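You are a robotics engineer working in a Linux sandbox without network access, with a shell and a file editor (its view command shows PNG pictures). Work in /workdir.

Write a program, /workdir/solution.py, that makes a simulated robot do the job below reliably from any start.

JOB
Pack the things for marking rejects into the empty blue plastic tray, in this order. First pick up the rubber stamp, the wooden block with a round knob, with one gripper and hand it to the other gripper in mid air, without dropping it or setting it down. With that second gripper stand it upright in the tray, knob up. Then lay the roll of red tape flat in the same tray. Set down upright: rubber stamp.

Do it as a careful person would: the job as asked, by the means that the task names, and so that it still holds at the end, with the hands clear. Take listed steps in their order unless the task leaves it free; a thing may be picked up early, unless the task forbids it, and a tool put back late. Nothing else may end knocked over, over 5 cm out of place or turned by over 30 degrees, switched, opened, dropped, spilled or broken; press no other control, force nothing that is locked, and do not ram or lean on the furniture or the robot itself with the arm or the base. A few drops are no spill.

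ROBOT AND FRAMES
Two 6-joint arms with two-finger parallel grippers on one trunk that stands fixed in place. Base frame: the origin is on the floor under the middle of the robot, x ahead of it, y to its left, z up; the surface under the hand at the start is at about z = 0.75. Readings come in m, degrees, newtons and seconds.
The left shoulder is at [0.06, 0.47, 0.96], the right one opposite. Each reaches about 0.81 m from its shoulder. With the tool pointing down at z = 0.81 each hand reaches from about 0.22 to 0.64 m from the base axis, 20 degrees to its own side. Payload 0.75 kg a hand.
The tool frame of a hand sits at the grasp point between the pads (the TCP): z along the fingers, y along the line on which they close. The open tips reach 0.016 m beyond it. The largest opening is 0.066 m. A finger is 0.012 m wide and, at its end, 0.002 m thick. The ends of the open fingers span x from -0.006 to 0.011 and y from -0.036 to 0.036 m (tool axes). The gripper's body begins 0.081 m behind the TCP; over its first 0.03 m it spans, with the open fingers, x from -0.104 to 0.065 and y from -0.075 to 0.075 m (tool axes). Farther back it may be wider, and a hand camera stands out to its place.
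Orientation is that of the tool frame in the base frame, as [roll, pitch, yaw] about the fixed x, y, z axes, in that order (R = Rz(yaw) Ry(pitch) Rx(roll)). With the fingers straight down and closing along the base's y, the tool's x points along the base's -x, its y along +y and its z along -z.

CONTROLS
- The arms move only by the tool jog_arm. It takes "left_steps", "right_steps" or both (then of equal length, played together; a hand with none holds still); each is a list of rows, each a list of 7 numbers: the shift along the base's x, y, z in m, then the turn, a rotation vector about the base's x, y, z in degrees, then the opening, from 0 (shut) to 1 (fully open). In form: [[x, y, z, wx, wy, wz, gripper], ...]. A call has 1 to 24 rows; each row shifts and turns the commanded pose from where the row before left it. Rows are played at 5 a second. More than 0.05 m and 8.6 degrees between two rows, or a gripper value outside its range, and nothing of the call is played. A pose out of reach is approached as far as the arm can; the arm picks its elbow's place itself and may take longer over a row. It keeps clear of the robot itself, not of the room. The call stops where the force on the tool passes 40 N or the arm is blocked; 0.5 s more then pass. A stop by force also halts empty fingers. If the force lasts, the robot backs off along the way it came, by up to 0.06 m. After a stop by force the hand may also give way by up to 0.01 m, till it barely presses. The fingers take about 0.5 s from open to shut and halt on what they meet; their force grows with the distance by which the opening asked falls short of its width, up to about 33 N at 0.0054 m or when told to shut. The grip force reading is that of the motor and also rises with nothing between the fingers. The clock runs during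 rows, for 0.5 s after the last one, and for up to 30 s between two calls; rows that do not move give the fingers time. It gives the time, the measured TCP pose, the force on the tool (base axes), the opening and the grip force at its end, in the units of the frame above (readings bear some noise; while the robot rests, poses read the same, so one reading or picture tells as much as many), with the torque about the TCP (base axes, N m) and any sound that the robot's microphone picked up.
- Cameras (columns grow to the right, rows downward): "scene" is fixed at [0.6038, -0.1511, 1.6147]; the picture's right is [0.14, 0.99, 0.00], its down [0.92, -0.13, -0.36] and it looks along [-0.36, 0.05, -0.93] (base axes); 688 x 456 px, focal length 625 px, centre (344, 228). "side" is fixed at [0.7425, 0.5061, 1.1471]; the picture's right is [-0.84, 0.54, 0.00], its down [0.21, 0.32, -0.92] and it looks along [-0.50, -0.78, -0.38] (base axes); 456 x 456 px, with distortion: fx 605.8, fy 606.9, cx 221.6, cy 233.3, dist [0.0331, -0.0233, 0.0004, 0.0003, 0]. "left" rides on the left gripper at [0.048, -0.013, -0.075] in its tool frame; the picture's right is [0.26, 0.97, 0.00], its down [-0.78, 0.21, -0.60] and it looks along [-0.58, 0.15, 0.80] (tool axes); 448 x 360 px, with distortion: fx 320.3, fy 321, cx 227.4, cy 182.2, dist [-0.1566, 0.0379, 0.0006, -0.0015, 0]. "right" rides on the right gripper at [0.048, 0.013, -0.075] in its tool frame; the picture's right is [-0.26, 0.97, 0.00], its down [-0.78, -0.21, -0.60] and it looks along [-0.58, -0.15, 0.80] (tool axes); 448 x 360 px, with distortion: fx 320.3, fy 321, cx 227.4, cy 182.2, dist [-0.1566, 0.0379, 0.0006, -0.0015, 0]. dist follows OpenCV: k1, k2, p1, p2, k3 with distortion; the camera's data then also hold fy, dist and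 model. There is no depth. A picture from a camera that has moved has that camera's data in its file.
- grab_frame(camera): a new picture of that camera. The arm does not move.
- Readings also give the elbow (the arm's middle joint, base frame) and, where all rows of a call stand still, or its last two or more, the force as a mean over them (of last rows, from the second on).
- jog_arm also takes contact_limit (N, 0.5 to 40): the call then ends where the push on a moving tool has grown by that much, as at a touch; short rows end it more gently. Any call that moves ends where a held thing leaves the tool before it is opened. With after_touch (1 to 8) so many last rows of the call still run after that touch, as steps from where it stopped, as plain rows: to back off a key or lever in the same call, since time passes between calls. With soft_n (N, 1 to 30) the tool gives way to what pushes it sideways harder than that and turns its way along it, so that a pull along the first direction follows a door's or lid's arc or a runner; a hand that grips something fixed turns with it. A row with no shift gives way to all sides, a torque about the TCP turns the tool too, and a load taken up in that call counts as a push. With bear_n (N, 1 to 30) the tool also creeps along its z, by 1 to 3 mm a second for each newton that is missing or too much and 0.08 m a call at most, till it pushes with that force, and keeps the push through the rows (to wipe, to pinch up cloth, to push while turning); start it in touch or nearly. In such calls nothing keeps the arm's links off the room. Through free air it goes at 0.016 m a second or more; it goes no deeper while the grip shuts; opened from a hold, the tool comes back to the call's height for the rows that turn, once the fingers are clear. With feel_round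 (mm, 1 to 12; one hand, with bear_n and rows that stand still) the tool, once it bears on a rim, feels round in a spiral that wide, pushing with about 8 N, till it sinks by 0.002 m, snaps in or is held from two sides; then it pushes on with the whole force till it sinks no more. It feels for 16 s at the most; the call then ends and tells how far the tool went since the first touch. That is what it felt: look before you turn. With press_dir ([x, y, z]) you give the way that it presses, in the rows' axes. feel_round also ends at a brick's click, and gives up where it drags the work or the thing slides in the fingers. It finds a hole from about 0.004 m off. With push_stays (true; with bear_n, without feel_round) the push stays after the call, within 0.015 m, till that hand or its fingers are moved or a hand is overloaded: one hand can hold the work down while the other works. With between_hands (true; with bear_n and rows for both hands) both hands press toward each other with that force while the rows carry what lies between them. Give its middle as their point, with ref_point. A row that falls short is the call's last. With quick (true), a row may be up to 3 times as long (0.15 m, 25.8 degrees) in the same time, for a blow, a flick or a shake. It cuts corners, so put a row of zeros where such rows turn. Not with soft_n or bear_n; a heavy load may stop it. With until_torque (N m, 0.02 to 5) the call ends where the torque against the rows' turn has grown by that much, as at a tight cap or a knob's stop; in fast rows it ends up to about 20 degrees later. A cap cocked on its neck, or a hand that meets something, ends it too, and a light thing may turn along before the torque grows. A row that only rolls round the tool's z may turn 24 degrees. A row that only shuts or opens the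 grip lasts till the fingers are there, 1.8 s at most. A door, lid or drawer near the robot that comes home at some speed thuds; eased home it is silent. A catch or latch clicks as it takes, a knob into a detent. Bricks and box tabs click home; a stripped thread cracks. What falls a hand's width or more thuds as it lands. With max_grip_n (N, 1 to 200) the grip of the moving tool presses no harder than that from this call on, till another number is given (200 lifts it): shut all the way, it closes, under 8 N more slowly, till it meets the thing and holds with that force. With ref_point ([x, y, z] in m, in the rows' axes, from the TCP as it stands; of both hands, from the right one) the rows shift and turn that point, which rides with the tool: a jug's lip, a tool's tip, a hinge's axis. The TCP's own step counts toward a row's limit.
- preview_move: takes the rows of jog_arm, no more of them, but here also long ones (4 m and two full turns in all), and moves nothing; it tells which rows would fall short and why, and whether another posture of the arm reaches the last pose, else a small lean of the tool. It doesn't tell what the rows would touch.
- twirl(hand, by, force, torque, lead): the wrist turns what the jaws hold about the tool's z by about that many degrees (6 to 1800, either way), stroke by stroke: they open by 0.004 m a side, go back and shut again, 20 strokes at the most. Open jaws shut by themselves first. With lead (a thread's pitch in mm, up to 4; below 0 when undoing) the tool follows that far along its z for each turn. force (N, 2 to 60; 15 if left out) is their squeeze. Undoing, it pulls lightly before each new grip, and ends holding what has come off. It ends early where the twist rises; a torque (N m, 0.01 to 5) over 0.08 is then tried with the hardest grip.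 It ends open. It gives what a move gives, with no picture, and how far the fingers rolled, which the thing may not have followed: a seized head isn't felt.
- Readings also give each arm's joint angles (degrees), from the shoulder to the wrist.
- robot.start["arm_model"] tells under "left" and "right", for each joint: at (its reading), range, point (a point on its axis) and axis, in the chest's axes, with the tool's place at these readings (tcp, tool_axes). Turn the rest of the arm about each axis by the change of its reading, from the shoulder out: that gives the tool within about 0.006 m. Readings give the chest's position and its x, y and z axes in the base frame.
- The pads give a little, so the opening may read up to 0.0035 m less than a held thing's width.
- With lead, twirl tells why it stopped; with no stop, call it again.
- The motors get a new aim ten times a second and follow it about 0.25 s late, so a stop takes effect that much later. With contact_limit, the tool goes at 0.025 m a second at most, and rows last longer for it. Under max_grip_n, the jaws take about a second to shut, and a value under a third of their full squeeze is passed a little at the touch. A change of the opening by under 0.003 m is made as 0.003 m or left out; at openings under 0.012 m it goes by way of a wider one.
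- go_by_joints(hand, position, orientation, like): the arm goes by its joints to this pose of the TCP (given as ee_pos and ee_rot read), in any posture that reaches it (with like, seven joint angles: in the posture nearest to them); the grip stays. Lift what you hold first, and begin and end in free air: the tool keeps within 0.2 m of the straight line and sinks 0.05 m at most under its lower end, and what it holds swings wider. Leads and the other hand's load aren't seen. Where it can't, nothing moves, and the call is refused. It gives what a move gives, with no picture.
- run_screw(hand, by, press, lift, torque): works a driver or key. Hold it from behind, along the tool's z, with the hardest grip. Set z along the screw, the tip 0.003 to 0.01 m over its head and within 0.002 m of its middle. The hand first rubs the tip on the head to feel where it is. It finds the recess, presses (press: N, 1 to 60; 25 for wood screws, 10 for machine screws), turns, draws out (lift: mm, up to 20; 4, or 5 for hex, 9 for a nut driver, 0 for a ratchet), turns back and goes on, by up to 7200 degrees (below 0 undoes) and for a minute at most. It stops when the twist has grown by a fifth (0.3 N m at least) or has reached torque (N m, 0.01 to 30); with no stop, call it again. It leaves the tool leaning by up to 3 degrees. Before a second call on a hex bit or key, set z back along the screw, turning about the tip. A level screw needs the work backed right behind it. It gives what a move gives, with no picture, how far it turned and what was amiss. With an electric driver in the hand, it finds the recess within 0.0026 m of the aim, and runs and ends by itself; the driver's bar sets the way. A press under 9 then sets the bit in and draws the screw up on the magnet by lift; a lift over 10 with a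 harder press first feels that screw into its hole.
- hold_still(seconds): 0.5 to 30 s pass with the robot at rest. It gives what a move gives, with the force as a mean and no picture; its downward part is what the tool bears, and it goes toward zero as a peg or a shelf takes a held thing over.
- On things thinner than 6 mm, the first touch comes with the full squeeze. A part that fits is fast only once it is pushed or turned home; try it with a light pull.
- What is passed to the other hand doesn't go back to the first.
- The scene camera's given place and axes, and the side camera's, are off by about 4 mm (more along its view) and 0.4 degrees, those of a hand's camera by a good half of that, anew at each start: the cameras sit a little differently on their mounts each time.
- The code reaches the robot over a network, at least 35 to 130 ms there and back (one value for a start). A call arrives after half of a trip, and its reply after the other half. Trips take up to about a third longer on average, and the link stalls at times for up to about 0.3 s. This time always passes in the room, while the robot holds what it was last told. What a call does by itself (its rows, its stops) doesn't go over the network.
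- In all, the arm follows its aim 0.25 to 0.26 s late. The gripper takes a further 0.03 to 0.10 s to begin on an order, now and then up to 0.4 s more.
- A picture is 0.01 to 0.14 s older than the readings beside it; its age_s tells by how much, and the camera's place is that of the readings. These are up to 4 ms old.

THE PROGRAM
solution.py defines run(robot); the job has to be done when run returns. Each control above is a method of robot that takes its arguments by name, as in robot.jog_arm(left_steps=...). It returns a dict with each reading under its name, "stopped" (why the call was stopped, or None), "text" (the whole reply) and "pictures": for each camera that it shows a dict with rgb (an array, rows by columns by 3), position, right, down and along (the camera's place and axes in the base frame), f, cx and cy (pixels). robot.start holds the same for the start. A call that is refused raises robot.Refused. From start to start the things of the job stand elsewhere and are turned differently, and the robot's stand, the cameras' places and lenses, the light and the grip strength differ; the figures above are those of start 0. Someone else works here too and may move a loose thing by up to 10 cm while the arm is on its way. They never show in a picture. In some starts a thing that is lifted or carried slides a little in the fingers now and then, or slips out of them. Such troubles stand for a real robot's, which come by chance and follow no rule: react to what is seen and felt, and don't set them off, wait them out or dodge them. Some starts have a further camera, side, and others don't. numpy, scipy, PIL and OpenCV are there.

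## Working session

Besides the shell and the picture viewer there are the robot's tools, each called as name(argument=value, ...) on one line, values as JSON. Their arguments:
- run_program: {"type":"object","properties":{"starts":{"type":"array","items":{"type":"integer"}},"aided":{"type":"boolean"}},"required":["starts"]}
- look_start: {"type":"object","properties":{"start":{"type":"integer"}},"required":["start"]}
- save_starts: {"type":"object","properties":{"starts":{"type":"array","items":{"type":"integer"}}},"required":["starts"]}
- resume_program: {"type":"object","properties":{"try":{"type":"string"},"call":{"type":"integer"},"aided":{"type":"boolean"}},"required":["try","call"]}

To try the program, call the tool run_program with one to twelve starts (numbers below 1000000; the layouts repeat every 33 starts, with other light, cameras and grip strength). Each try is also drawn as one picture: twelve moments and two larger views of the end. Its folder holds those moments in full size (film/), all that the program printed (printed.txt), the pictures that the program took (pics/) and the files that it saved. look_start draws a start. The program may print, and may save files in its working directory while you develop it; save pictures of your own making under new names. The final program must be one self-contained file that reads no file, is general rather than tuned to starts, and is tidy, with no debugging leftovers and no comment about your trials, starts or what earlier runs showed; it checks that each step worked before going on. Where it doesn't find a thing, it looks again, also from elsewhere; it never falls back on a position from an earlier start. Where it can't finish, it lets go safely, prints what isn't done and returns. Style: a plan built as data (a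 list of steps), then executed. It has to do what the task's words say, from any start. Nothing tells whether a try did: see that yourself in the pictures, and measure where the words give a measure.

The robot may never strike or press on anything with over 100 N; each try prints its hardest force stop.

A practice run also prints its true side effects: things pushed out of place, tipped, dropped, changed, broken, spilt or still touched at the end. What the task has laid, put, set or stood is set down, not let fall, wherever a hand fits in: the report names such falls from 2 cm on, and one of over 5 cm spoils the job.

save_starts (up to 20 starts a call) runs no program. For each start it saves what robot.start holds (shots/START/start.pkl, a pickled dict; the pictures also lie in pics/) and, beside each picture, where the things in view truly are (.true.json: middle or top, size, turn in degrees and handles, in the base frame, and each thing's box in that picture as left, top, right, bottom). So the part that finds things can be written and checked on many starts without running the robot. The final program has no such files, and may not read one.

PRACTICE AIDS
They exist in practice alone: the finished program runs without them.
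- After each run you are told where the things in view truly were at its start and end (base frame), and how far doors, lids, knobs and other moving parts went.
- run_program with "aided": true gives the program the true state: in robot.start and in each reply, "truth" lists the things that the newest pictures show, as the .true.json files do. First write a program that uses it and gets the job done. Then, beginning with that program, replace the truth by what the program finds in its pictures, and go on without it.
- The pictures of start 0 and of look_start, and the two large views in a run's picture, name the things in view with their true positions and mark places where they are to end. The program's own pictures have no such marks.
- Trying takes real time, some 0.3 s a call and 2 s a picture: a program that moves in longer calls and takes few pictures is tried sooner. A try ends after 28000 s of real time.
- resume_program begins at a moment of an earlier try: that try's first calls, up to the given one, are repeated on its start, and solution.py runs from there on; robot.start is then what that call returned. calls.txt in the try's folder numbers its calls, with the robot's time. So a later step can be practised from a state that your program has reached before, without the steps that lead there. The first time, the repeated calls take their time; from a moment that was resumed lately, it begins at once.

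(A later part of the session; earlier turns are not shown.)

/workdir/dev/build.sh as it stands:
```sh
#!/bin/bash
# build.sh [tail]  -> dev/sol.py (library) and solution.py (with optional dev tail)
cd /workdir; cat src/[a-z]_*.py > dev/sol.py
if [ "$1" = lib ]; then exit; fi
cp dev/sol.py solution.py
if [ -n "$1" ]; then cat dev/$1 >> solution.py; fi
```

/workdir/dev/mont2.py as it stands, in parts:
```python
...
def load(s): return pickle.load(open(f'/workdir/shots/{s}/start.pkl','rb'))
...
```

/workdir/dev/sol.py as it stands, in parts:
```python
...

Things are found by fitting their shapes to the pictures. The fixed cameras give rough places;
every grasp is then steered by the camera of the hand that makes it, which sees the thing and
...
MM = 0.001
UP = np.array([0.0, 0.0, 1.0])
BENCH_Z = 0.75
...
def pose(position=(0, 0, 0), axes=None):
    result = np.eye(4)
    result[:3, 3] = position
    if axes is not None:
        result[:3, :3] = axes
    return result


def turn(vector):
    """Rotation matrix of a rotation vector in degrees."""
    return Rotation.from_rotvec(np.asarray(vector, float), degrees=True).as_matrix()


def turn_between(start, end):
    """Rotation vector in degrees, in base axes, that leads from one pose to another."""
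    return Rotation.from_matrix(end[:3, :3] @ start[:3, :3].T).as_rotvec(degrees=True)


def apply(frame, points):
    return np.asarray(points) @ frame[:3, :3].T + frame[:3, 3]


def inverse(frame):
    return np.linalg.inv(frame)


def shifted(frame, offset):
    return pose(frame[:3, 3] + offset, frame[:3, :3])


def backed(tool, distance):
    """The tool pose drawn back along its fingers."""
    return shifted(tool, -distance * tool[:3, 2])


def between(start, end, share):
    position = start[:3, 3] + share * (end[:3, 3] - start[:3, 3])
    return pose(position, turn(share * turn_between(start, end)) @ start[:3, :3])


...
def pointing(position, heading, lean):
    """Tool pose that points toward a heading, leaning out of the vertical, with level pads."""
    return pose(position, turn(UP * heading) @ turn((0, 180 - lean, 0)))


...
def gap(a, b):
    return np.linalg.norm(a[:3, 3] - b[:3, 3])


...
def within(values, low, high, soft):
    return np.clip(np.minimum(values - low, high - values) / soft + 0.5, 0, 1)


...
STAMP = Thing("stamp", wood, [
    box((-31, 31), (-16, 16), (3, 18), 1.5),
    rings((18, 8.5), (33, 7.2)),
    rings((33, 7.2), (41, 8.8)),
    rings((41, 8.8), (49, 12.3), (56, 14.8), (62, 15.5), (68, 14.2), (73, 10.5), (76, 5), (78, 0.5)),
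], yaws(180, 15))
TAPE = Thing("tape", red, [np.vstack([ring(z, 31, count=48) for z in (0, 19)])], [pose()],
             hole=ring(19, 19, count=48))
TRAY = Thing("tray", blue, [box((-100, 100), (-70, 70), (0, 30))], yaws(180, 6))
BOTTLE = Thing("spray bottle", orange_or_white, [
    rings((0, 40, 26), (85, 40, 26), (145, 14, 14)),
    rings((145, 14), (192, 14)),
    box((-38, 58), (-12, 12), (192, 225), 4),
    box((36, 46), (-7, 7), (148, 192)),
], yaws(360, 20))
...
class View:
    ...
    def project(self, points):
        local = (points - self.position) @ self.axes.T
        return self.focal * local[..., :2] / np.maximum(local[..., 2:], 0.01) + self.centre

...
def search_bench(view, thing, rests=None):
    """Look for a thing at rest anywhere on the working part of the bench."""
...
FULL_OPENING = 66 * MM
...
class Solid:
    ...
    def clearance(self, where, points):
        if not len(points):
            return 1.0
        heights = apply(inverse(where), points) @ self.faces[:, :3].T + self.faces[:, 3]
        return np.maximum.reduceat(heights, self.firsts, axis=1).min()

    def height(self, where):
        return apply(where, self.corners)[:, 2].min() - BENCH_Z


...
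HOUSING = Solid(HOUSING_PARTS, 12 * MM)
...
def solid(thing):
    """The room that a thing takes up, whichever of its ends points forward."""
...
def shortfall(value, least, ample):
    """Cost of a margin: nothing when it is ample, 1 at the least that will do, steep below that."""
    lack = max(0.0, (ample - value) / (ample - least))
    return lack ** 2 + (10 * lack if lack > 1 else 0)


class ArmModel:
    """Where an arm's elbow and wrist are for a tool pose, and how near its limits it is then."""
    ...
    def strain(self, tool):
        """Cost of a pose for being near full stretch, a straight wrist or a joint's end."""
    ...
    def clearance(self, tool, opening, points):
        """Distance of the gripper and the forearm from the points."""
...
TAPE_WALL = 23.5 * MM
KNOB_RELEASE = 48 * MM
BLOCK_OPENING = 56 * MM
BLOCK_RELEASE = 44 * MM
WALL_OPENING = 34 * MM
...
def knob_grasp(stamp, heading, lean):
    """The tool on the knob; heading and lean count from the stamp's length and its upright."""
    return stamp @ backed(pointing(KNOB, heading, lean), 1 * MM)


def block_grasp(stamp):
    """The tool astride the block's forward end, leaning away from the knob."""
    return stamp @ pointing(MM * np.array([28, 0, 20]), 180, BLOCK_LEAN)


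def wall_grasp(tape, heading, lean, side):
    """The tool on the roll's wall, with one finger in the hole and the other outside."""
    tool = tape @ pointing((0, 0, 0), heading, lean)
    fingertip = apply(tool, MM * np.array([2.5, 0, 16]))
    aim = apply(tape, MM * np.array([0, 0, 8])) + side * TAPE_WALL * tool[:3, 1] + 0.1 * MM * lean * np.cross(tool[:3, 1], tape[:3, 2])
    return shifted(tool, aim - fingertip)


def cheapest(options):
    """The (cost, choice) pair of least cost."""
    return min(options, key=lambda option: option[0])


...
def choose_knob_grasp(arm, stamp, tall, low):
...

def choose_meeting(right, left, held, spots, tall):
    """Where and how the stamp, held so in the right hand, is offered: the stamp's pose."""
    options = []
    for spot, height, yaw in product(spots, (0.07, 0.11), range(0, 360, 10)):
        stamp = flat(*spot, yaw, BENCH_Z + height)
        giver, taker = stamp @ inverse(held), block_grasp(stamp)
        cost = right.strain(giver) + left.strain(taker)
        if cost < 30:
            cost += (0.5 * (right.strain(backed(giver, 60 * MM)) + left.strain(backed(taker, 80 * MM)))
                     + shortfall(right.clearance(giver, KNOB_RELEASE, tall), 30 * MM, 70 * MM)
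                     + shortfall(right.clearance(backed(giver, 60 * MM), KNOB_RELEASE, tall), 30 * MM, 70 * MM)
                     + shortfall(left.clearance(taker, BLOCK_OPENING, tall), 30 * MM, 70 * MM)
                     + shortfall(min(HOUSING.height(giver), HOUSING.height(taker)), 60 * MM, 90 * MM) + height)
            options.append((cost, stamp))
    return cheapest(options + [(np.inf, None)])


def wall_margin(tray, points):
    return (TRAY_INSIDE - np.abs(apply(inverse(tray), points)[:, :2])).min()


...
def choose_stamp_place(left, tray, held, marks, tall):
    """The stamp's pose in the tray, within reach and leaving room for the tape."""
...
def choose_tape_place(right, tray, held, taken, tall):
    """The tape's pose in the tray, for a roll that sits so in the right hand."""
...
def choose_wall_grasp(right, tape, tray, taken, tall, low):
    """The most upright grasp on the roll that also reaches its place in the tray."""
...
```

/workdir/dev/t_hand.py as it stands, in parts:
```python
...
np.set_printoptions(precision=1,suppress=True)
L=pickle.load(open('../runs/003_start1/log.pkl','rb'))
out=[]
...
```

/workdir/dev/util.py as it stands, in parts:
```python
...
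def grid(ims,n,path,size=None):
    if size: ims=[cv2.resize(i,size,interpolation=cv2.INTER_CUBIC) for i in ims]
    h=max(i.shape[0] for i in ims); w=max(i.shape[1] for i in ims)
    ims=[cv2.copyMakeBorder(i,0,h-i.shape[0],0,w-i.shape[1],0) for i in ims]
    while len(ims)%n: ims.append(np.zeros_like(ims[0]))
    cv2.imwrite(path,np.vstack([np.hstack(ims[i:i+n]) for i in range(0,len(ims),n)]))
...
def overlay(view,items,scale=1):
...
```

```bash
cd /workdir/src; python3 - <<'E'
p='e_grasps.py'; s=open(p).read()
s=s.replace('KNOB_RELEASE = 48','KNOB_RELEASE = 42').replace('[28, 0, 20]','[30, 0, 20]')
a=s.index('def choose_meeting('); b=s.index('def wall_margin(')
s=s[:a]+'''def choose_meeting(right, left, held, bench, tall):
    """The pose over the bench at which the stamp, held so in the right hand, is offered."""
    options = []
    for x, y, yaw, tilt in product(np.arange(0.36, 0.5, 0.04), np.arange(-0.16, 0, 0.04),
                                   range(40, 141, 10), (0, -12, -24)):
        stamp = pose((x, y, BENCH_Z + 0.09), turn((0, tilt, 0)) @ turn(UP * yaw))
        giver, taker = stamp @ inverse(held), block_grasp(stamp)
        inland = cv2.pointPolygonTest(bench, (x, y), True)
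        options.append((right.strain(giver) + left.strain(taker) + 0.5 * (tilt / 24) ** 2
                        + shortfall(inland, 20 * MM, 100 * MM), stamp))

    def crowding(stamp):
        giver, taker = stamp @ inverse(held), block_grasp(stamp)
        return sum(0.5 * arm.strain(backed(tool, 60 * MM)) + shortfall(HOUSING.height(tool), 60 * MM, 90 * MM)
                   + shortfall(arm.clearance(tool, BLOCK_OPENING, tall), 30 * MM, 70 * MM)
                   + shortfall(arm.clearance(backed(tool, 60 * MM), BLOCK_OPENING, tall), 30 * MM, 70 * MM)
                   for arm, tool in ((right, giver), (left, taker)))

    options.sort(key=lambda option: option[0])
    return cheapest((cost + crowding(stamp), stamp) for cost, stamp in options[:150])


'''+s[b:]
open(p,'w').write(s)
E
cat >> c_vision.py <<'E'
def on_plane(view, pixels, z):
    rays = np.column_stack([(pixels - view.centre) / view.focal, np.ones(len(pixels))]) @ view.axes
    return view.position + rays * ((z - view.position[2]) / rays[:, 2:])


def bench_outline(view):
    """The outline, seen from above, of the bench's teal mat."""
    hue, sat, _ = view.hsv
    mat = np.uint8(within(hue, 160, 196, 1) * within(sat, 0.35, 2, 0.01) * view.inside > 0.5)
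    rows, columns = np.nonzero(cv2.erode(mat, np.ones((7, 7), np.uint8)))
    return cv2.convexHull(np.float32(on_plane(view, np.column_stack([columns, rows]), BENCH_Z)[:, :2]))


def floor_marks(view, tray):
    """Places on the tray's floor where something dark lies, such as a cord."""
    points = apply(tray, MM * np.array(list(product(range(-92, 93, 2), range(-62, 63, 2), [6]))))
    pixels = np.clip(np.round(view.project(points)).astype(int), 0, view.size - 1)
    _, sat, val = (channel[pixels[:, 1], pixels[:, 0]] for channel in view.hsv)
    dark = (val < 0.45 * np.median(val)) & (sat < 0.5) & (view.inside[pixels[:, 1], pixels[:, 0]] > 0)
    return points[dark][::max(1, dark.sum() // 60)]


E
cat > f_hand.py <<'E'
# ---------------------------------------------------------------- moving a hand

class Setback(Exception):
    """A step did not work."""


class Hand:
    """One arm with its gripper and its latest readings."""

    def __init__(self, robot, side):
        self.robot, self.side = robot, side
        self.arm = ArmModel(robot.start["arm_model"][side], np.asarray(robot.start["chest position"]))
        self.reading = robot.start
        self.asked_opening = self.opening

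    @property
    def tool(self):
        axes = Rotation.from_euler("xyz", self.reading[self.side + "_ee_rot"], degrees=True).as_matrix()
        return pose(self.reading[self.side + "_ee_pos"], axes)

    @property
    def opening(self):
        return self.reading[self.side + "_opening"]

    def play(self, steps, **options):
        """Play steps of shift and turn; the reason for a stop, or None."""
        grip = min(1.0, self.asked_opening / FULL_OPENING)
        rows = [[float(value) for value in (*step, grip)] for step in steps]
        for first in range(0, len(rows), 24):
            self.reading = self.robot.jog_arm(**{self.side + "_steps": rows[first:first + 24]}, **options)
            if self.reading["stopped"]:
                return self.reading["stopped"]
        return None

    def jog(self, goal, speed, **options):
        """One straight, eased move from the pose that is read to the goal."""
        way = np.append(goal[:3, 3] - self.tool[:3, 3], turn_between(self.tool, goal))
        count = int(max(np.linalg.norm(way[:3]) / (0.2 * speed), np.linalg.norm(way[3:]) / 6)) + 1
        shares = np.array([0.35, 0.7] + [1] * (count - 2) + [0.7, 0.35] if count > 2 else [1] * count)
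        return self.play(np.outer(shares / shares.sum(), way), **options)

    def move(self, goal, speed=0.12, tolerance=15 * MM):
        """Go to the goal, and make up for the soft joints till the readings are within tolerance."""
        for _ in range(6):
            stopped = self.jog(goal, speed)
            if stopped:
                raise Setback(f"the {self.side} arm was stopped: {stopped}")
            if gap(self.tool, goal) < tolerance:
                return
        if gap(self.tool, goal) > tolerance + 8 * MM:
            raise Setback(f"the {self.side} arm fell short of its goal")

    def grip(self, opening):
        self.asked_opening = opening
        self.play(np.zeros((3, 6)))

    def wait(self, seconds=0.5):
        self.reading = self.robot.hold_still(seconds=seconds)


E
cat > g_job.py <<'E'
# ---------------------------------------------------------------- the job

NO_POINTS = np.zeros((0, 3))
PARKED = {"left": pointing((0.30, 0.27, 1.05), -40, 15), "right": pointing((0.28, -0.33, 1.07), 30, 10)}
HUB = {"left": np.array([0.36, 0.10, 1.0]), "right": np.array([0.33, -0.17, 1.0])}


class Job:
    def __init__(self, robot):
        self.robot = robot
        self.left, self.right = Hand(robot, "left"), Hand(robot, "right")
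        self.places = {}
        self.bench = None
        self.marks = NO_POINTS
        self.held = None
        self.load = None

    def view(self, camera):
        return View(self.robot.grab_frame(camera=camera)["pictures"][camera])

    def points(self, *things):
        return np.vstack([NO_POINTS] + [apply(self.places[thing], solid(thing).points)
                                        for thing in things if thing in self.places])

    def travel(self, hand, goal, speed=0.12):
        start, obstacles = hand.tool, self.points(*self.places)
        def cost(route):
            poses = [between(a, b, share) for a, b in zip([start] + route, route) for share in np.linspace(0.1, 1, 8)]
            return (max(shortfall(hand.arm.clearance(tool, FULL_OPENING, obstacles), 15 * MM, 45 * MM) for tool in poses)
                    + 0.1 * max(hand.arm.strain(tool) for tool in poses) + 0.05 * len(route))
        hub = pose(HUB[hand.side], between(start, goal, 0.5)[:3, :3])
        routes = [first + middle + last + [goal] for first in ([], [shifted(start, 0.08 * UP)], [backed(start, 0.06)])
                  for middle in ([], [hub]) for last in ([], [shifted(goal, 0.08 * UP)])]
        for waypoint in min(routes, key=cost):
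            hand.move(waypoint, speed, 25 * MM)

    def park(self, hand):
        self.travel(hand, PARKED[hand.side])

    def survey(self):
        self.park(self.left)
        self.park(self.right)
        view = self.view("scene")
        for thing in (STAMP, TAPE, TRAY, BOTTLE):
            self.places[thing] = search_bench(view, thing).pose
        self.bench = bench_outline(view)
        self.marks = floor_marks(view, self.places[TRAY])

    def look(self, hand, thing, guesses, reach, doubt):
        return sight(self.view(hand.side), thing, guesses, reach, doubt)

    def close_in(self, hand, thing, where, grasp, offsets):
        """Step toward a grasp on a thing, sighting it anew at each offset; its last pose."""
        reach, doubt = 45 * MM, (0.015,) * 3 + (4,) * 3
        for offset in offsets:
            found = self.look(hand, thing, [where], reach, doubt)
            where = found.pose
            reach, doubt = 12 * MM, (0.004,) * 3 + (1.5,) * 3
            hand.move(offset(grasp(where)), 0.06, 2 * MM)
        return where

    def pick_stamp(self):
        right, stamp = self.right, self.places[STAMP]
        _, (heading, lean) = choose_knob_grasp(right.arm, stamp, self.points(BOTTLE), self.points(TRAY, TAPE))
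        grasp = lambda where: knob_grasp(where, heading, lean)
        self.travel(right, shifted(backed(grasp(stamp), 90 * MM), -5 * MM * UP))
        stamp = self.close_in(right, STAMP, stamp, grasp, [lambda t: backed(t, 50 * MM), lambda t: backed(t, 25 * MM), lambda t: t, lambda t: t])
        right.grip(0)
        self.look(right, STAMP, [stamp], 8 * MM, (0.004,) * 3 + (2,) * 3)
        self.held = inverse(knob_grasp(pose(), (heading + 90) % 180 - 90, lean))
        del self.places[STAMP]
        right.move(shifted(right.tool, 70 * MM * UP), 0.06)
        self.look(right, STAMP, [right.tool @ self.held], 8 * MM, (0.004,) * 3 + (2,) * 3)

    def hand_over(self):
        left, right = self.left, self.right
        _, meeting = choose_meeting(right.arm, left.arm, self.held, self.bench, self.points(BOTTLE))
        self.travel(right, meeting @ inverse(self.held), 0.08)
        right.move(meeting @ inverse(self.held), 0.08, 6 * MM)
        stamp = right.tool @ self.held
        left.grip(BLOCK_OPENING)
        left.move(backed(block_grasp(stamp), 90 * MM))
        stamp = self.close_in(left, STAMP, stamp, block_grasp, [lambda t: backed(t, 55 * MM), lambda t: backed(t, 25 * MM), lambda t: t, lambda t: t])
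        left.grip(0)
        self.look(left, STAMP, [stamp], 8 * MM, (0.004,) * 3 + (2,) * 3)
        self.view("side")
        right.wait()
        right.grip(KNOB_RELEASE)
        right.move(backed(right.tool, 60 * MM), 0.06)
        left.wait()
        self.held = inverse(left.tool) @ self.look(left, STAMP, [stamp], 8 * MM, (0.004,) * 3 + (2,) * 3).pose
        self.park(right)

    def set_down(self, hand, thing, goal):
        tool = goal @ inverse(self.held)
        hand.move(shifted(tool, 60 * MM * UP), 0.08, 4 * MM)
        self.look(hand, TRAY, [self.places[TRAY]], 30 * MM, (0.015,) * 3 + (3,) * 3)
        hand.move(shifted(tool, 25 * MM * UP), 0.05, 4 * MM)
        self.look(hand, TRAY, [self.places[TRAY]], 30 * MM, (0.015,) * 3 + (3,) * 3)
        for _ in range(14):
            hand.play([[0, 0, -1.5 * MM, 0, 0, 0]] * 2)
        self.look(hand, TRAY, [self.places[TRAY]], 30 * MM, (0.015,) * 3 + (3,) * 3)

    def place_stamp(self):
        left = self.left
        _, goal = choose_stamp_place(left.arm, self.places[TRAY], self.held, self.marks, self.points(BOTTLE))
        self.set_down(left, STAMP, goal)
        left.grip(BLOCK_RELEASE)
        left.move(backed(left.tool, 60 * MM), 0.05)
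        self.look(left, TRAY, [self.places[TRAY]], 30 * MM, (0.015,) * 3 + (3,) * 3)
        self.park(left)
        self.places[STAMP] = search_bench(self.view("scene"), STAMP).pose

    def pick_tape(self):
        right, tape = self.right, self.places[TAPE]
        _, (heading, lean, side) = choose_wall_grasp(right.arm, tape, self.places[TRAY], np.vstack([self.marks, self.points(STAMP)]), self.points(BOTTLE, STAMP), self.points(TRAY))
        grasp = lambda where: wall_grasp(where, heading, lean, side)
        right.grip(FULL_OPENING)
        self.travel(right, backed(grasp(tape), 70 * MM))
        tape = self.close_in(right, TAPE, tape, grasp, [lambda t: backed(t, 40 * MM)])
        right.grip(WALL_OPENING)
        tape = self.close_in(right, TAPE, tape, grasp, [lambda t: backed(t, 20 * MM), lambda t: t, lambda t: t])
        right.grip(0)
        self.held = inverse(wall_grasp(pose(), 0, lean, side))
        del self.places[TAPE]
        right.move(shifted(right.tool, 90 * MM * UP), 0.06)
        self.look(right, TAPE, [right.tool @ self.held], 8 * MM, (0.004,) * 3 + (4,) * 3)

    def place_tape(self):
        right = self.right
        _, goal = choose_tape_place(right.arm, self.places[TRAY], self.held, np.vstack([self.marks, self.points(STAMP)]), self.points(BOTTLE, STAMP))
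        self.travel(right, shifted(goal @ inverse(self.held), 100 * MM * UP), 0.08)
        self.set_down(right, TAPE, goal)
        right.grip(WALL_OPENING)
        right.move(backed(right.tool, 60 * MM), 0.05)
        self.park(right)


def run(robot):
    job = Job(robot)
    for step in (job.survey, job.pick_stamp, job.hand_over, job.place_stamp, job.pick_tape, job.place_tape):
        print(step.__name__)
        step()
E
cat > ../dev/tail.py <<'E'


# ---- dev instrumentation
import pickle as _pk, traceback as _tb, sys as _sys
_LOG=[]; _SIGHTS=[]
class _Proxy:
    def __init__(s,r): s._r=r; s.start=r.start; s.Refused=r.Refused; s.n=0
    def __getattr__(s,name):
        f=getattr(s._r,name)
        def g(**k):
            r=f(**k); s.n+=1; _LOG.append((name,k,{a:b for a,b in r.items()}))
            if name=='jog_arm':
                h='left' if 'left_steps' in k else 'right'; rows=np.array(k[h+'_steps'])
                print('   #%d %s n%d d%s w%s g%.2f -> %s F%s op%.1f gf%.0f %s'%(s.n,h[0],len(rows),np.round(rows[:,:3].sum(0)*1e3,1),np.round(rows[:,3:6].sum(0)).astype(int),rows[-1,6],np.round(np.array(r[h+'_ee_pos'])*1e3,1),np.round(r[h+'_ft_force']).astype(int),r[h+'_opening']*1e3,r[h+'_grip_force'],r['stopped'] or ''), *[l for l in r['text'].split('\n') if 'sound' in l or 'heard' in l])
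            return r
        return g
_sight=sight
def sight(view,thing,guesses,*a,**k):
    f=_sight(view,thing,guesses,*a,**k)
    g=min(guesses,key=lambda q:gap(q,f.pose)+1e-3*np.linalg.norm(turn_between(q,f.pose)))
    tr=[t for t in _LOG[-1][2].get('truth',[]) if t['name'].split()[-1]==thing.name.split()[-1]] if _LOG else []
    print('  SEE %d %s @%s d%s w%s c%.2f e%.2f s%.2f'%(len(_SIGHTS),thing.name,np.round(f.pose[:3,3]*1e3).astype(int),np.round((f.pose[:3,3]-g[:3,3])*1e3,1),np.round(turn_between(g,f.pose),1),f.colour,f.edges,f.shown),*[(t['centre'],t.get('yaw'),t.get('tilt'),t.get('foot_top_z')) for t in tr])
    _SIGHTS.append(dict(call=getattr(view,'call',None),thing=thing.name,pose=f.pose,guesses=guesses,args=a,kw=k,q=(f.colour,f.edges,f.shown)))
    return f
_View=View
class View(_View):
    def __init__(s,p):
        super().__init__(p); s.call=len(_LOG)-1
_run=run
def run(robot):
    try: _run(_Proxy(robot))
    except Exception: _tb.print_exc(file=_sys.stdout)
    finally: _pk.dump((_LOG,_SIGHTS,dict(robot.start)),open('log.pkl','wb'))
E
cat > ../dev/show.py <<'E'
# show.py run [first last] : overlays of sightings
from util import *
import sol,sys
d=glob.glob(f'/workdir/runs/{int(sys.argv[1]):03d}_*')[0]
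L,S,st=pickle.load(open(d+'/log.pkl','rb'))
TH={t.name:t for t in (sol.STAMP,sol.TAPE,sol.TRAY,sol.BOTTLE)}
idx=eval(sys.argv[2]) if len(sys.argv)>2 else range(len(S))
out=[]
for i in idx:
    s=S[i]; p=list(L[s['call']][2]['pictures'].values())[0]; v=sol.View(p)
    im=overlay(v,[(TH[s['thing']],s['pose'])])[16:-16,16:-16]
    if im.shape[1]>480: im=cv2.resize(im,(480,int(480*im.shape[0]/im.shape[1])),interpolation=cv2.INTER_AREA)
    im=np.ascontiguousarray(im[:392]); cv2.putText(im,'%d %s %.2f %.2f %.2f'%(i,s['thing'],*s['q']),(5,20),0,.6,(0,255,255),2); out.append(im)
grid(out,4,'/workdir/dev/a.png')
E
cd ../dev; ./build.sh tail.py
```

```text
(no output)
```

run_program(starts=[1], aided=true)

```text
start 1: the program ran to its end; ended at 159 s after 119 calls; force stops 0; side effects: none; picture: runs/005_start1/film.png
truly, at the start (base frame, m): rubber stamp middle [0.506, -0.111, 0.789], turned 0.0 degrees; finished goods tray middle [0.552, 0.042, 0.765], turned -135.0 degrees; insulating tape middle [0.443, -0.161, 0.759], turned -138.0 degrees; scouring sponge middle [0.325, -0.156, 0.766]; flux cleaner spray trigger middle [0.63, -0.19, 0.93], turned to -0.0 degrees (shut 0.0, open 20.0); ink pad middle [0.488, -0.29, 0.758], turned -135.0 degrees; flux cleaner spray middle [0.608, -0.212, 0.862], turned -135.0 degrees; lot card middle [0.41, -0.042, 0.75], turned -135.0 degrees; soldering station plug middle [0.459, 0.078, 0.668], turned -135.0 degrees; battery tester switch middle [0.638, 0.17, 0.789], turned to -24.0 degrees (shut -24.0, open 24.0); battery tester plug middle [0.731, -0.08, 0.764], turned -135.0 degrees
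truly, at the end (base frame, m): rubber stamp middle [0.569, 0.004, 0.791], turned 123.0 degrees; finished goods tray middle [0.548, 0.037, 0.765], turned -133.0 degrees; insulating tape middle [0.494, 0.078, 0.762], turned -146.0 degrees; scouring sponge middle [0.325, -0.156, 0.766]; ink pad middle [0.488, -0.29, 0.758], turned -135.0 degrees; flux cleaner spray trigger middle [0.63, -0.19, 0.93], turned to -0.0 degrees (shut 0.0, open 20.0); flux cleaner spray middle [0.608, -0.212, 0.862], turned -135.0 degrees; battery tester switch middle [0.638, 0.17, 0.789], turned to -24.0 degrees (shut -24.0, open 24.0)
truly, parts that move: flux cleaner spray trigger turns from 0 (shut) to 20 (open) degrees: -0 at the start, -0 to -0 on the way, -0 at the end; battery tester switch turns from -24 (shut) to 24 (open) degrees: -24 at the start, -24 to -24 on the way, -24 at the end; battery tester spring contact slides from 0 (shut) to 6 (open) mm: -0 at the start, -0 to -0 on the way, -0 at the end
[1.9 2.2 5.6] w[1 0 0] g0.00 -> [473.6  81.5 832.3] F[-16 -21   2] op15.2 gf22 
  SEE 26 tray @[547  54 750] d[0. 0. 0.] w[0. 0. 0.] c0.00 e0.00 s0.00 ([0.552, 0.045, 0.765], -137.0, 0, [0.75, 0.78])
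   #96 r n6 d[  1.    0.9 -31.8] w[0 0 0] g0.00 -> [476.6  86.3 812.7] F[5 8 4] op15.2 gf22 
   #97 r n2 d[ -2.   -3.9 -12.2] w[-1  1  0] g0.00 -> [474.6  82.9 800.8] F[4 6 4] op15.2 gf22 
  SEE 27 tray @[547  54 750] d[0. 0. 0.] w[0. 0. 0.] c0.00 e0.00 s0.00 ([0.552, 0.045, 0.765], -137.0, 0, [0.75, 0.78])
   #99 r n2 d[ 0.  0. -3.] w[0 0 0] g0.00 -> [474.4  82.5 796.7] F[4 5 5] op15.2 gf22 
   #100 r n2 d[ 0.  0. -3.] w[0 0 0] g0.00 -> [474.6  82.1 794.9] F[4 6 4] op15.2 gf22 
   #101 r n2 d[ 0.  0. -3.] w[0 0 0] g0.00 -> [474.3  81.5 790.7] F[-3 -3  5] op15.2 gf22 
   #102 r n2 d[ 0.  0. -3.] w[0 0 0] g0.00 -> [474.7  81.9 790.6] F[-6 -8  8] op15.2 gf22 
   #103 r n2 d[ 0.  0. -3.] w[0 0 0] g0.00 -> [475.2  82.6 790.5] F[-8 -9 10] op15.2 gf22 
   #104 r n2 d[ 0.  0. -3.] w[0 0 0] g0.00 -> [475.8  83.2 790.3] F[-2 -2  8] op15.2 gf22 
   #105 r n2 d[ 0.  0. -3.] w[0 0 0] g0.00 -> [476.2  83.7 790.2] F[-5 -6 10] op15.2 gf22 
   #106 r n2 d[ 0.  0. -3.] w[0 0 0] g0.00 -> [476.5  84.3 790.1] F[-13 -17  14] op15.2 gf22 
   #107 r n2 d[ 0.  0. -3.] w[0 0 0] g0.00 -> [477.3  84.9 790.2] F[-10 -13  14] op15.2 gf23 
   #108 r n2 d[ 0.  0. -3.] w[0 0 0] g0.00 -> [477.9  85.7 790.1] F[-15 -18  16] op15.2 gf22 
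   #109 r n2 d[ 0.  0. -3.] w[0 0 0] g0.00 -> [478.9  86.5 790.2] F[-18 -22  18] op15.2 gf22 
   #110 r n2 d[ 0.  0. -3.] w[0 0 0] g0.00 -> [479.3  87.2 789.9] F[-17 -21  20] op15.2 gf22 
   #111 r n2 d[ 0.  0. -3.] w[0 0 0] g0.00 -> [480.   87.7 790. ] F[-17 -21  20] op15.2 gf21 
   #112 r n2 d[ 0.  0. -3.] w[0 0 0] g0.00 -> [480.4  88.3 789.9] F[-19 -24  21] op15.2 gf22 
  SEE 28 tray @[547  54 750] d[0. 0. 0.] w[0. 0. 0.] c0.00 e0.00 s0.00 ([0.552, 0.046, 0.765], -137.0, 0, [0.75, 0.78])
   #114 r n3 d[0. 0. 0.] w[0 0 0] g0.52 -> [487.6  85.1 789.8] F[-1 -6 19] op33.7 gf0 
   #115 r n8 d[-17.9 -32.3  47.3] w[0 0 0] g0.52 -> [456.7  47.9 790.8] F[17 21 -2] op34.0 gf0 
   #116 r n7 d[13.   4.9 46.3] w[ 3 -3 -1] g0.52 -> [464.1  49.2 817.4] F[-2 -2 -9] op34.0 gf0 
   #117 r n5 d[ 5.6  3.6 19.7] w[ 2 -1  0] g0.52 -> [469.4  53.4 835.7] F[ 0  2 -7] op34.0 gf0 
   #118 r n23 d[-189.4 -383.4  234.3] w[-20  20 -31] g0.52 -> [ 289.8 -322.7 1101.2] F[  0   2 -10] op34.0 gf0 
   #119 r n2 d[ -9.8  -7.3 -31.2] w[0 2 0] g0.52 -> [ 280.5 -329.7 1076.8] F[9 8 8] op34.0 gf0
```

```bash
cd /workdir; head -130 runs/005_start1/printed.txt | cut -c1-150 | sed 's/  */ /g' | sed -n '1,200p' | head -c 13000; cd dev; python3 show.py 5 'range(4,29)'
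```

```text
survey
 #1 l n10 d[-26.5 131.6 4.6] w[ -6 -15 -40] g1.00 -> [ 300.9 268.4 1051.2] F[ 9 -9 7] op66.0 gf0 
 #2 r n10 d[-114.3 -113.2 84.6] w[ 3 -10 30] g1.00 -> [ 283.5 -327.4 1072.9] F[11 8 6] op66.0 gf0 
 SEE 0 stamp @[ 501 -101 750] d[ 0.8 -0.8 -0. ] w[0. 0. 0.] c0.92 e0.92 s0.94 ([0.506, -0.111, 0.789], 0.0, 0, [0.75, 0.828])
 SEE 1 tape @[ 438 -151 750] d[37.6 48.6 0. ] w[0. 0. 2.1] c0.89 e0.84 s0.97 ([0.443, -0.161, 0.759], -138.0, 0, [0.75, 0.769])
 SEE 2 tray @[547 54 750] d[ 46.6 -46.4 -0. ] w[ 0. -0. -2.8] c0.91 e0.96 s1.00 ([0.552, 0.042, 0.765], -135.0, 0, [0.75, 0.78])
 SEE 3 spray bottle @[ 596 -209 750] d[-4.1 -9.4 -0. ] w[0. 0. 5.] c0.59 e0.68 s0.26
pick_stamp
 #4 r n17 d[ 142.8 226.6 -213.7] w[ 11 -44 -29] g1.00 -> [ 421.8 -108.1 856.3] F[ -5 -14 4] op66.0 gf0 
 SEE 4 stamp @[ 521 -128 752] d[ 20.2 -27.6 2.3] w[-2.5 -0.3 -2.5] c0.91 e0.92 s0.82 ([0.506, -0.111, 0.789], 0.0, 0, [0.75, 0.828])
 #6 r n8 d[ 57.2 -14.4 -13.1] w[-2 0 -3] g1.00 -> [ 477.8 -120.7 843.5] F[ -9 -13 4] op66.0 gf0 
 #7 r n1 d[ 1.2 -1.8 -0.3] w[0 0 0] g1.00 -> [ 479. -121.7 843.3] F[-6 -9 5] op66.0 gf0 
 SEE 5 stamp @[ 519 -127 750] d[-1.8 0.9 -2.3] w[0.4 0.2 0.6] c0.80 e0.90 s0.41 ([0.506, -0.111, 0.789], 0.0, 0, [0.75, 0.828])
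 #9 r n5 d[ 18.9 -2.2 -16.5] w[0 0 1] g1.00 -> [ 497.8 -125.9 826.3] F[-10 -11 7] op66.0 gf0 
 #10 r n1 d[0.1 2. 0.5] w[0 0 0] g1.00 -> [ 498.4 -123.6 826.8] F[-8 -7 4] op66.0 gf0 
 SEE 6 stamp @[ 519 -126 749] d[-0. 1.5 -0.6] w[0.1 0.2 0.3] c0.66 e0.80 s0.44 ([0.506, -0.111, 0.789], 0.0, 0, [0.75, 0.828])
 #12 r n5 d[ 20.2 -0.2 -15. ] w[0 0 0] g1.00 -> [ 517.1 -123.7 811.7] F[-12 -11 6] op66.0 gf0 
 SEE 7 stamp @[ 522 -126 748] d[ 2.7 0.4 -1.7] w[-0.2 -0. -0.2] c0.58 e0.62 s0.49 ([0.506, -0.111, 0.789], 0.0, 0, [0.75, 0.828])
 #14 r n1 d[ 4.2 0.5 -1.6] w[0 0 0] g1.00 -> [ 521.4 -123.5 810.3] F[-12 -12 5] op66.0 gf0 
 #15 r n3 d[0. 0. 0.] w[0 0 0] g0.00 -> [ 522.8 -122.2 810.1] F[-8 -9 4] op26.4 gf22 
 SEE 8 stamp @[ 527 -126 746] d[ 5.2 -1. -1.4] w[ 0.1 -0.6 0.4] c0.64 e0.58 s0.49 ([0.507, -0.111, 0.79], 0.0, 1, [0.75, 0.829])
 #17 r n8 d[ 0. 0. 70.] w[0 0 0] g0.00 -> [ 520.4 -124.6 855.1] F[ -1 -2 -10] op26.4 gf22 
 #18 r n5 d[ 2.4 2.4 25. ] w[ 2 -2 0] g0.00 -> [ 523.6 -121.3 879.9] F[ 3 5 -9] op26.4 gf22 
 SEE 9 stamp @[ 528 -125 817] d[ 4.1 -0.7 0.1] w[ 1.2 -0.4 -0.4] c0.61 e0.55 s0.49 ([0.51, -0.11, 0.862], 0.0, 2, [0.822, 0.902])
hand_over
 #20 r n17 d[-193.6 -48.7 120.1] w[ 1 1 46] g0.00 -> [ 335.3 -163.7 1021.5] F[ 9 12 -1] op26.4 gf22 
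 #21 r n10 d[ 64.7 42.9 -38.9] w[-1 -1 45] g0.00 -> [ 337.2 -163.1 1023.4] F[-5 -4 1] op26.4 gf22 
 #22 r n9 d[ 62.8 42.3 -40.8] w[-1 -1 42] g0.00 -> [ 399. -120.9 982. ] F[-14 -6 -2] op26.4 gf22 
 #23 r n7 d[ 1. 0.1 -79.4] w[ 0 -1 1] g0.00 -> [ 402.9 -119.8 907.8] F[4 1 5] op26.4 gf22 
 #24 r n1 d[-2.9 -1. -5.2] w[-1 1 0] g0.00 -> [ 402.4 -120.6 903.4] F[4 1 4] op26.4 gf22 
 #25 l n3 d[0. 0. 0.] w[0 0 0] g0.85 -> [ 299.8 269.7 1051.9] F[ 6 -6 5] op56.1 gf0 
 #26 l n17 d[ 102.2 -301.7 -121.8] w[-23 -12 -49] g0.85 -> [401.3 -27.5 926.7] F[-13 14 -1] op56.1 gf0 
 SEE 10 stamp @[ 399 -119 846] d[-4.3 0.4 4.7] w[ 0.1 3.2 -0.5] c0.91 e0.77 s0.92 ([0.398, -0.127, 0.878], 88.0, 0, [0.839, 0.918])
 #28 l n5 d[ 0.7 -26.6 -18.7] w[ 0 3 -1] g0.85 -> [403. -54.1 908.1] F[-14 17 -1] op56.1 gf0 
 SEE 11 stamp @[ 398 -119 845] d[-0.7 -0.2 -0.6] w[ 0.1 0.2 -0. ] c0.89 e0.78 s0.92 ([0.398, -0.127, 0.878], 88.0, 0, [0.839, 0.917])
 #30 l n5 d[ -2.8 -19.5 -23.8] w[0 0 0] g0.85 -> [398.2 -73.7 883.5] F[-13 18 1] op56.1 gf0 
 #31 l n1 d[2. 0.1 0.8] w[0 0 0] g0.85 -> [399.3 -74.9 884.4] F[-15 17 1] op56.1 gf0 
 SEE 12 stamp @[ 398 -121 844] d[-0.2 -1.4 -1.2] w[0.4 0.2 0. ] c0.90 e0.78 s0.93 ([0.397, -0.127, 0.877], 88.0, 0, [0.838, 0.916])
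 #33 l n5 d[ -0.4 -16.1 -20.3] w[0 0 0] g0.85 -> [400.6 -88.8 864.2] F[-12 16 3] op56.1 gf0 
 #34 l n1 d[-1.7 -2.2 -0.1] w[0 0 0] g0.85 -> [398.5 -90.6 862.9] F[-15 19 2] op56.1 gf0 
 SEE 13 stamp @[ 397 -120 843] d[-0.5 0.5 -0.3] w[-0.1 0.3 0.4] c0.92 e0.79 s0.91 ([0.397, -0.127, 0.877], 88.0, 0, [0.838, 0.916])
 #36 l n1 d[-0.1 0.2 0.9] w[0 0 0] g0.85 -> [398.3 -91.1 863. ] F[-15 17 3] op56.1 gf0 
 #37 l n3 d[0. 0. 0.] w[0 0 0] g0.00 -> [398.9 -91.7 863.2] F[-15 19 1] op29.0 gf22 
 SEE 14 stamp @[ 396 -121 843] d[-1. -0.8 -0. ] w[-0.4 0.6 1.7] c0.90 e0.75 s0.92 ([0.396, -0.128, 0.877], 89.0, 2, [0.837, 0.916])
 #41 r n3 d[0. 0. 0.] w[0 0 0] g0.64 -> [ 399.6 -121.9 898.7] F[-7 -3 3] op42.2 gf0 
 #42 r n8 d[ 0.4 -49. 34.7] w[0 0 0] g0.64 -> [ 401.2 -168.8 923.2] F[14 7 -6] op42.2 gf0 
 SEE 15 stamp @[ 397 -122 843] d[-0.6 -1.5 -0.4] w[-0.3 -0.1 1.6] c0.90 e0.72 s0.94 ([0.396, -0.128, 0.877], 89.0, 2, [0.837, 0.916])
 #45 r n15 d[-121.2 -161.2 146.8] w[-41 22 -57] g0.64 -> [ 279.3 -330. 1075.3] F[ 1 0 -10] op42.2 gf0 
place_stamp
 #46 l n15 d[153.9 136.1 -30.1] w[ 1 -3 33] g0.00 -> [548.9 41.7 819.4] F[ 14 -11 0] op29.0 gf22 
 #47 l n1 d[ 4. 2.2 13.7] w[ 0 -1 0] g0.00 -> [549.3 47.1 818.1] F[ 0 -1 -2] op29.0 gf22 
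 #48 l n1 d[ 3.6 -3.2 15. ] w[-1 -1 0] g0.00 -> [553.1 44. 832.5] F[-1 1 -3] op29.0 gf22 
 SEE 16 tray @[547 50 753] d[ 0.5 -3.7 3.4] w[-0.1 -0.3 1.2] c0.64 e0.84 s0.20 ([0.552, 0.042, 0.765], -135.0, 0, [0.75, 0.78])
 #50 l n6 d[ -0.2 -0.1 -34.4] w[0 0 0] g0.00 -> [559.7 39.2 832.2] F[ 2 -1 5] op29.0 gf22 
 #51 l n6 d[ -6.8 4.7 -34.1] w[2 3 0] g0.00 -> [552.4 44.2 799. ] F[ 2 -2 4] op29.0 gf22 
 SEE 17 tray @[549 49 753] d[ 2.3 -4.7 3. ] w[-0.4 0. 1.1] c0.60 e0.41 s0.19 ([0.552, 0.042, 0.765], -135.0, 0, [0.75, 0.78])
 #53 l n2 d[ 0. 0. -3.] w[0 0 0] g0.00 -> [551.9 44.5 795.3] F[-2 0 4] op29.0 gf22 
 #54 l n2 d[ 0. 0. -3.] w[0 0 0] g0.00 -> [551.7 44.6 791.8] F[-2 1 6] op29.0 gf22 
 #55 l n2 d[ 0. 0. -3.] w[0 0 0] g0.00 -> [551.5 44.8 788.6] F[-2 1 4] op29.0 gf22 
 #56 l n2 d[ 0. 0. -3.] w[0 0 0] g0.00 -> [551.4 45. 785.5] F[-2 1 3] op29.0 gf22 
 #57 l n2 d[ 0. 0. -3.] w[0 0 0] g0.00 -> [551.3 45.2 781.8] F[-2 1 6] op29.0 gf22 
 #58 l n2 d[ 0. 0. -3.] w[0 0 0] g0.00 -> [550.8 45.8 778.3] F[-8 5 6] op29.0 gf22 
 #59 l n2 d[ 0. 0. -3.] w[0 0 0] g0.00 -> [551. 45.4 776.9] F[-9 6 6] op29.0 gf22 
 #60 l n2 d[ 0. 0. -3.] w[0 0 0] g0.00 -> [551.8 45.1 776.4] F[-13 9 9] op29.0 gf22 
 #61 l n2 d[ 0. 0. -3.] w[0 0 0] g0.00 -> [552.6 44.4 776.6] F[-8 5 9] op29.0 gf22 
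 #62 l n2 d[ 0. 0. -3.] w[0 0 0] g0.00 -> [553.4 43.9 776.2] F[-8 5 12] op29.0 gf22 
 #63 l n2 d[ 0. 0. -3.] w[0 0 0] g0.00 -> [554.2 43.2 776.2] F[-14 10 13] op29.0 gf22 
 #64 l n2 d[ 0. 0. -3.] w[0 0 0] g0.00 -> [555.6 42.3 775.9] F[-15 11 13] op29.0 gf22 
 #65 l n2 d[ 0. 0. -3.] w[0 0 0] g0.00 -> [556.3 41.9 775.8] F[-7 6 15] op29.0 gf22 
 #66 l n2 d[ 0. 0. -3.] w[0 0 0] g0.00 -> [556.9 41.2 775.4] F[-9 6 16] op29.0 gf22 
 SEE 18 tray @[545 53 759] d[-1.9 -0.8 8.9] w[ 1. 2.8 -0.8] c0.60 e0.31 s0.17 ([0.553, 0.042, 0.765], -135.0, 0, [0.75, 0.78])
 #68 l n3 d[0. 0. 0.] w[0 0 0] g0.67 -> [556.6 40.9 775.6] F[-1 1 0] op44.2 gf0 
 #69 l n9 d[-21.7 33. 45.1] w[0 0 0] g0.67 -> [526.7 78.7 779.4] F[ 15 -11 -10] op44.2 gf0 
 #70 l n7 d[ 8.2 -4.8 41.3] w[-3 -2 0] g0.67 -> [532.9 75.5 816.2] F[ 5 -5 -8] op44.2 gf0 
 SEE 19 tray @[552 52 754] d[ 5.4 -1.6 3.7] w[-1.4 0.8 -0.6] c0.60 e0.64 s0.20 ([0.552, 0.045, 0.765], -137.0, 0, [0.75, 0.78])
 #72 l n18 d[-232.9 194.5 233.8] w[19 17 17] g0.67 -> [ 308.9 266.7 1070.8] F[ 2 0 -7] op44.2 gf0 
 SEE 20 stamp @[566 21 750] d[-34.3 20.9 -0. ] w[ 0. -0. -1.8] c0.83 e0.85 s0.95 ([0.571, 0.01, 0.791], 119.0, 0, [0.752, 0.83])
pick_tape
 #74 r n3 d[0. 0. 0.] w[0 0 0] g1.00 -> [ 279.7 -330. 1081.1] F[2 2 1] op66.0 gf0 
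 #75 r n16 d[ 125.2 141.2 -251.2] w[ 22 -14 45] g1.00 -> [ 399.3 -191.9 829.9] F[-12 -7 3] op66.0 gf0 
 SEE 21 tape @[ 443 -154 748] d[ 5.4 -2.3 -2. ] w[ 1.4 0.1 -0.3] c0.93 e0.76 s0.96 ([0.443, -0.161, 0.759], -138.0, 0, [0.75, 0.769])
 #77 r n5 d[ 14.8 16.3 -27.1] w[ 1 -1 0] g1.00 -> [ 415.1 -176.7 803. ] F[-11 -7 7] op66.0 gf0 
 #78 r n3 d[0. 0. 0.] w[0 0 0] g0.52 -> [ 416.2 -175.5 803.1] F[-7 -5 6] op34.0 gf0 
 SEE 22 tape @[ 445 -154 748] d[ 2.1 -0.4 0.2] w[ 0.9 -0.5 -0.1] c0.92 e0.81 s0.93 ([0.443, -0.161, 0.759], -138.0, 0, [0.75, 0.769])
 #80 r n2 d[ 2.2 10.6 -16.6] w[1 0 0] g0.52 -> [ 417.1 -166.5 786.9] F[-10 -6 7] op34.0 gf0 
 #81 r n1 d[ 1.3 1.6 -0.4] w[0 0 0] g0.52 -> [ 418.5 -164.2 785.9] F[-10 -8 7] op34.0 gf0 
 SEE 23 tape @[ 447 -154 748] d[1.4 0.4 0.1] w[ 0.1 -0.3 -0.1] c0.90 e0.82 s0.90 ([0.443, -0.161, 0.759], -138.0, 0, [0.75, 0.769])
 #83 r n2 d[ 4. 11.5 -15.2] w[ 0 -1 0] g0.52 -> [ 422.6 -152.9 772.4] F[-11 -7 9] op34.0 gf0 
 SEE 24 tape @[ 448 -154 748] d[ 1.3 -0.4 0.1] w[-0. -0.2 -0.1] c0.89 e0.78 s0.91 ([0.443, -0.161, 0.759], -138.0, 0, [0.75, 0.769])
 #85 r n1 d[ 1.1 -0.2 -1.8] w[0 0 0] g0.52 -> [ 423.6 -151.6 771.1] F[-10 -6 8] op34.0 gf0 
 #86 r n3 d[0. 0. 0.] w[0 0 0] g0.00 -> [ 425.4 -150.8 771.7] F[-6 -4 8] op17.5 gf22 
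 #87 r n10 d[ 0. 0. 90.] w[0 0 0] g0.00 -> [ 421. -153.9 839.4] F[ -3 -1 -10] op17.5 gf22 
 #88 r n2 d[ 4.4 3.1 22.3] w[ 2 -2 0] g0.00 -> [ 426.7 -149.5 862.2] F[ 3 3 -8] op17.5 gf22 
 SEE 25 tape @[ 449 -153 841] d[-1.5 -2.5 0.4] w[ 0. -0.6 0.1] c0.83 e0.64 s0.94 ([0.446, -0.158, 0.854], -140.0, 3, [0.843, 0.865])
place_tape
 #90 r n17 d[ 47.9 231.9 13.3] w[ -3 2 -15] g0.00 -> [478.9 82.9 885.9] F[-22 -28 -2] op15.2 gf22 
 #91 r n6 d[ -4.3 -0.5 -50.4] w[0 2 0] g0.00 -> [477.4 84.4 843. ] F[6 5 5] op15.2 gf22 
 #92 r n1 d[-2.8 -2. -7.5] w[0 1 0] g0.00 -> [472.5 82.2 831.7] F[7 8 3] op15.2 gf22 
 #93 r n1 d[2.1 0.2 3.8] w[0 0 0] g0.00 -> [472.7 80.2 829.9] F[-20 -24 0] op15.2 gf22 
 #94 r n1 d[1.9 2.2 5.6] w[1 0 0] g0.00 -> [473.6 81.5 832.3] F[-16 -21 2] op15.2 gf22 
 SEE 26 tray @[547 54 750] d[0. 0. 0.] w[0. 0. 0.] c0.00 e0.00 s0.00 ([0.552, 0.045, 0.765], -137.0, 0, [0.75, 0.78])
 #96 r n6 d[ 1. 0.9 -31.8] w[0 0 0] g0.00 -> [476.6 86.3 812.7] F[5 8 4] op15.2 gf22 
 #97 r n2 d[ -2. -3.9 -12.2] w[-1 1 0] g0.00 -> [474.6 82.9 800.8] F[4 6 4] op15.2 gf22 
 SEE 27 tray @[547 54 750] d[0. 0. 0.] w[0. 0. 0.] c0.00 e0.00 s0.00 ([0.552, 0.045, 0.765], -137.0, 0, [0.75, 0.78])
 #99 r n2 d[ 0. 0. -3.] w[0 0 0] g0.00 -> [474.4 82.5 796.7] F[4 5 5] op15.2 gf22 
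 #100 r n2 d[ 0. 0. -3.] w[0 0 0] g0.00 -> [474.6 82.1 794.9] F[4 6 4] op15.2 gf22 
 #101 r n2 d[ 0. 0. -3.] w[0 0 0] g0.00 -> [474.3 81.5 790.7] F[-3 -3 5] op15.2 gf22 
 #102 r n2 d[ 0. 0. -3.] w[0 0 0] g0.00 -> [474.7 81.9 790.6] F[-6 -8 8] op15.2 gf22 
 #103 r n2 d[ 0. 0. -3.] w[0 0 0] g0.00 -> [475.2 82.6 790.5] F[-8 -9 10] op15.2 gf22 
 #104 r n2 d[ 0. 0. -3.] w[0 0 0] g0.00 -> [475.8 83.2 790.3] F[-2 -2 8] op15.2 gf22 
 #105 r n2 d[ 0. 0. -3.] w[0 0 0] g0.00 -> [476.2 83.7 790.2] F[-5 -6 10] op15.2 gf22 
 #106 r n2 d[ 0. 0. -3.] w[0 0 0] g0.00 -> [476.5 84.3 790.1] F[-13 -17 14] op15.2 gf22 
 #107 r n2 d[ 0. 0. -3.] w[0 0 0] g0.00 -> [477.3 84.9 790.2] F[-10 -13 14] op15.2 gf23 
 #108 r n2 d[ 0. 0. -3.] w[0 0 0] g0.00 -> [477.9 85.7 790.1] F[-15 -18 16] op15.2 gf22 
 #109 r n2 d[ 0. 0. -3.] w[0 0 0] g0.00 -> [478.9 86.5 790.2] F[-18 -22 18] op15.2 gf22 
 #110 r n2 d[ 0. 0. -3.] w[0 0 0] g0.00 -> [479.3 87.2 789.9] F[-17 -21 20] op15.2 gf22 
 #111 r n2 d[ 0. 0. -3.] w[0 0 0] g0.00 -> [480. 87.7 790. ] F[-17 -21 20] op15.2 gf21 
 #112 r n2 d[ 0. 0. -3.] w[0 0 0] g0.00 -> [480.4 88.3 789.9] F[-19 -24 21] op15.2 gf22 
 SEE 28 tray @[547 54 750] d[0. 0. 0.] w[0. 0. 0.] c0.00 e0.00 s0.00 ([0.552, 0.046, 0.765], -137.0, 0, [0.75, 0.78])
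 #114 r n3 d[0. 0. 0.] w[0 0 0] g0.52 -> [487.6 85.1 789.8] F[-1 -6 19] op33.7 gf0 
 #115 r n8 d[-17.9 -32.3 47.3] w[0 0 0] g0.52 -> [456.7 47.9 790.8] F[17 21 -2] op34.0 gf0 
 #116 r n7 d[13. 4.9 46.3] w[ 3 -3 -1] g0.52 -> [464.1 49.2 817.4] F[-2 -2 -9] op34.0 gf0 
 #117 r n5 d[ 5.6 3.6 19.7] w[ 2 -1 0] g0.52 -> [469.4 53.4 835.7] F[ 0 2 -7] op34.0 gf0 
 #118 r n23 d[-189.4 -383.4 234.3] w[-20 20 -31] g0.52 -> [ 289.8 -322.7 1101.2] F[ 0 2 -10] op34.0 gf0 
 #119 r n2 d[ -9.8 -7.3 -31.2] w[0 2 0] g0.52 -> [ 280.5 -329.7 1076.8] F[9 8 8] op34.0 gf0 
```

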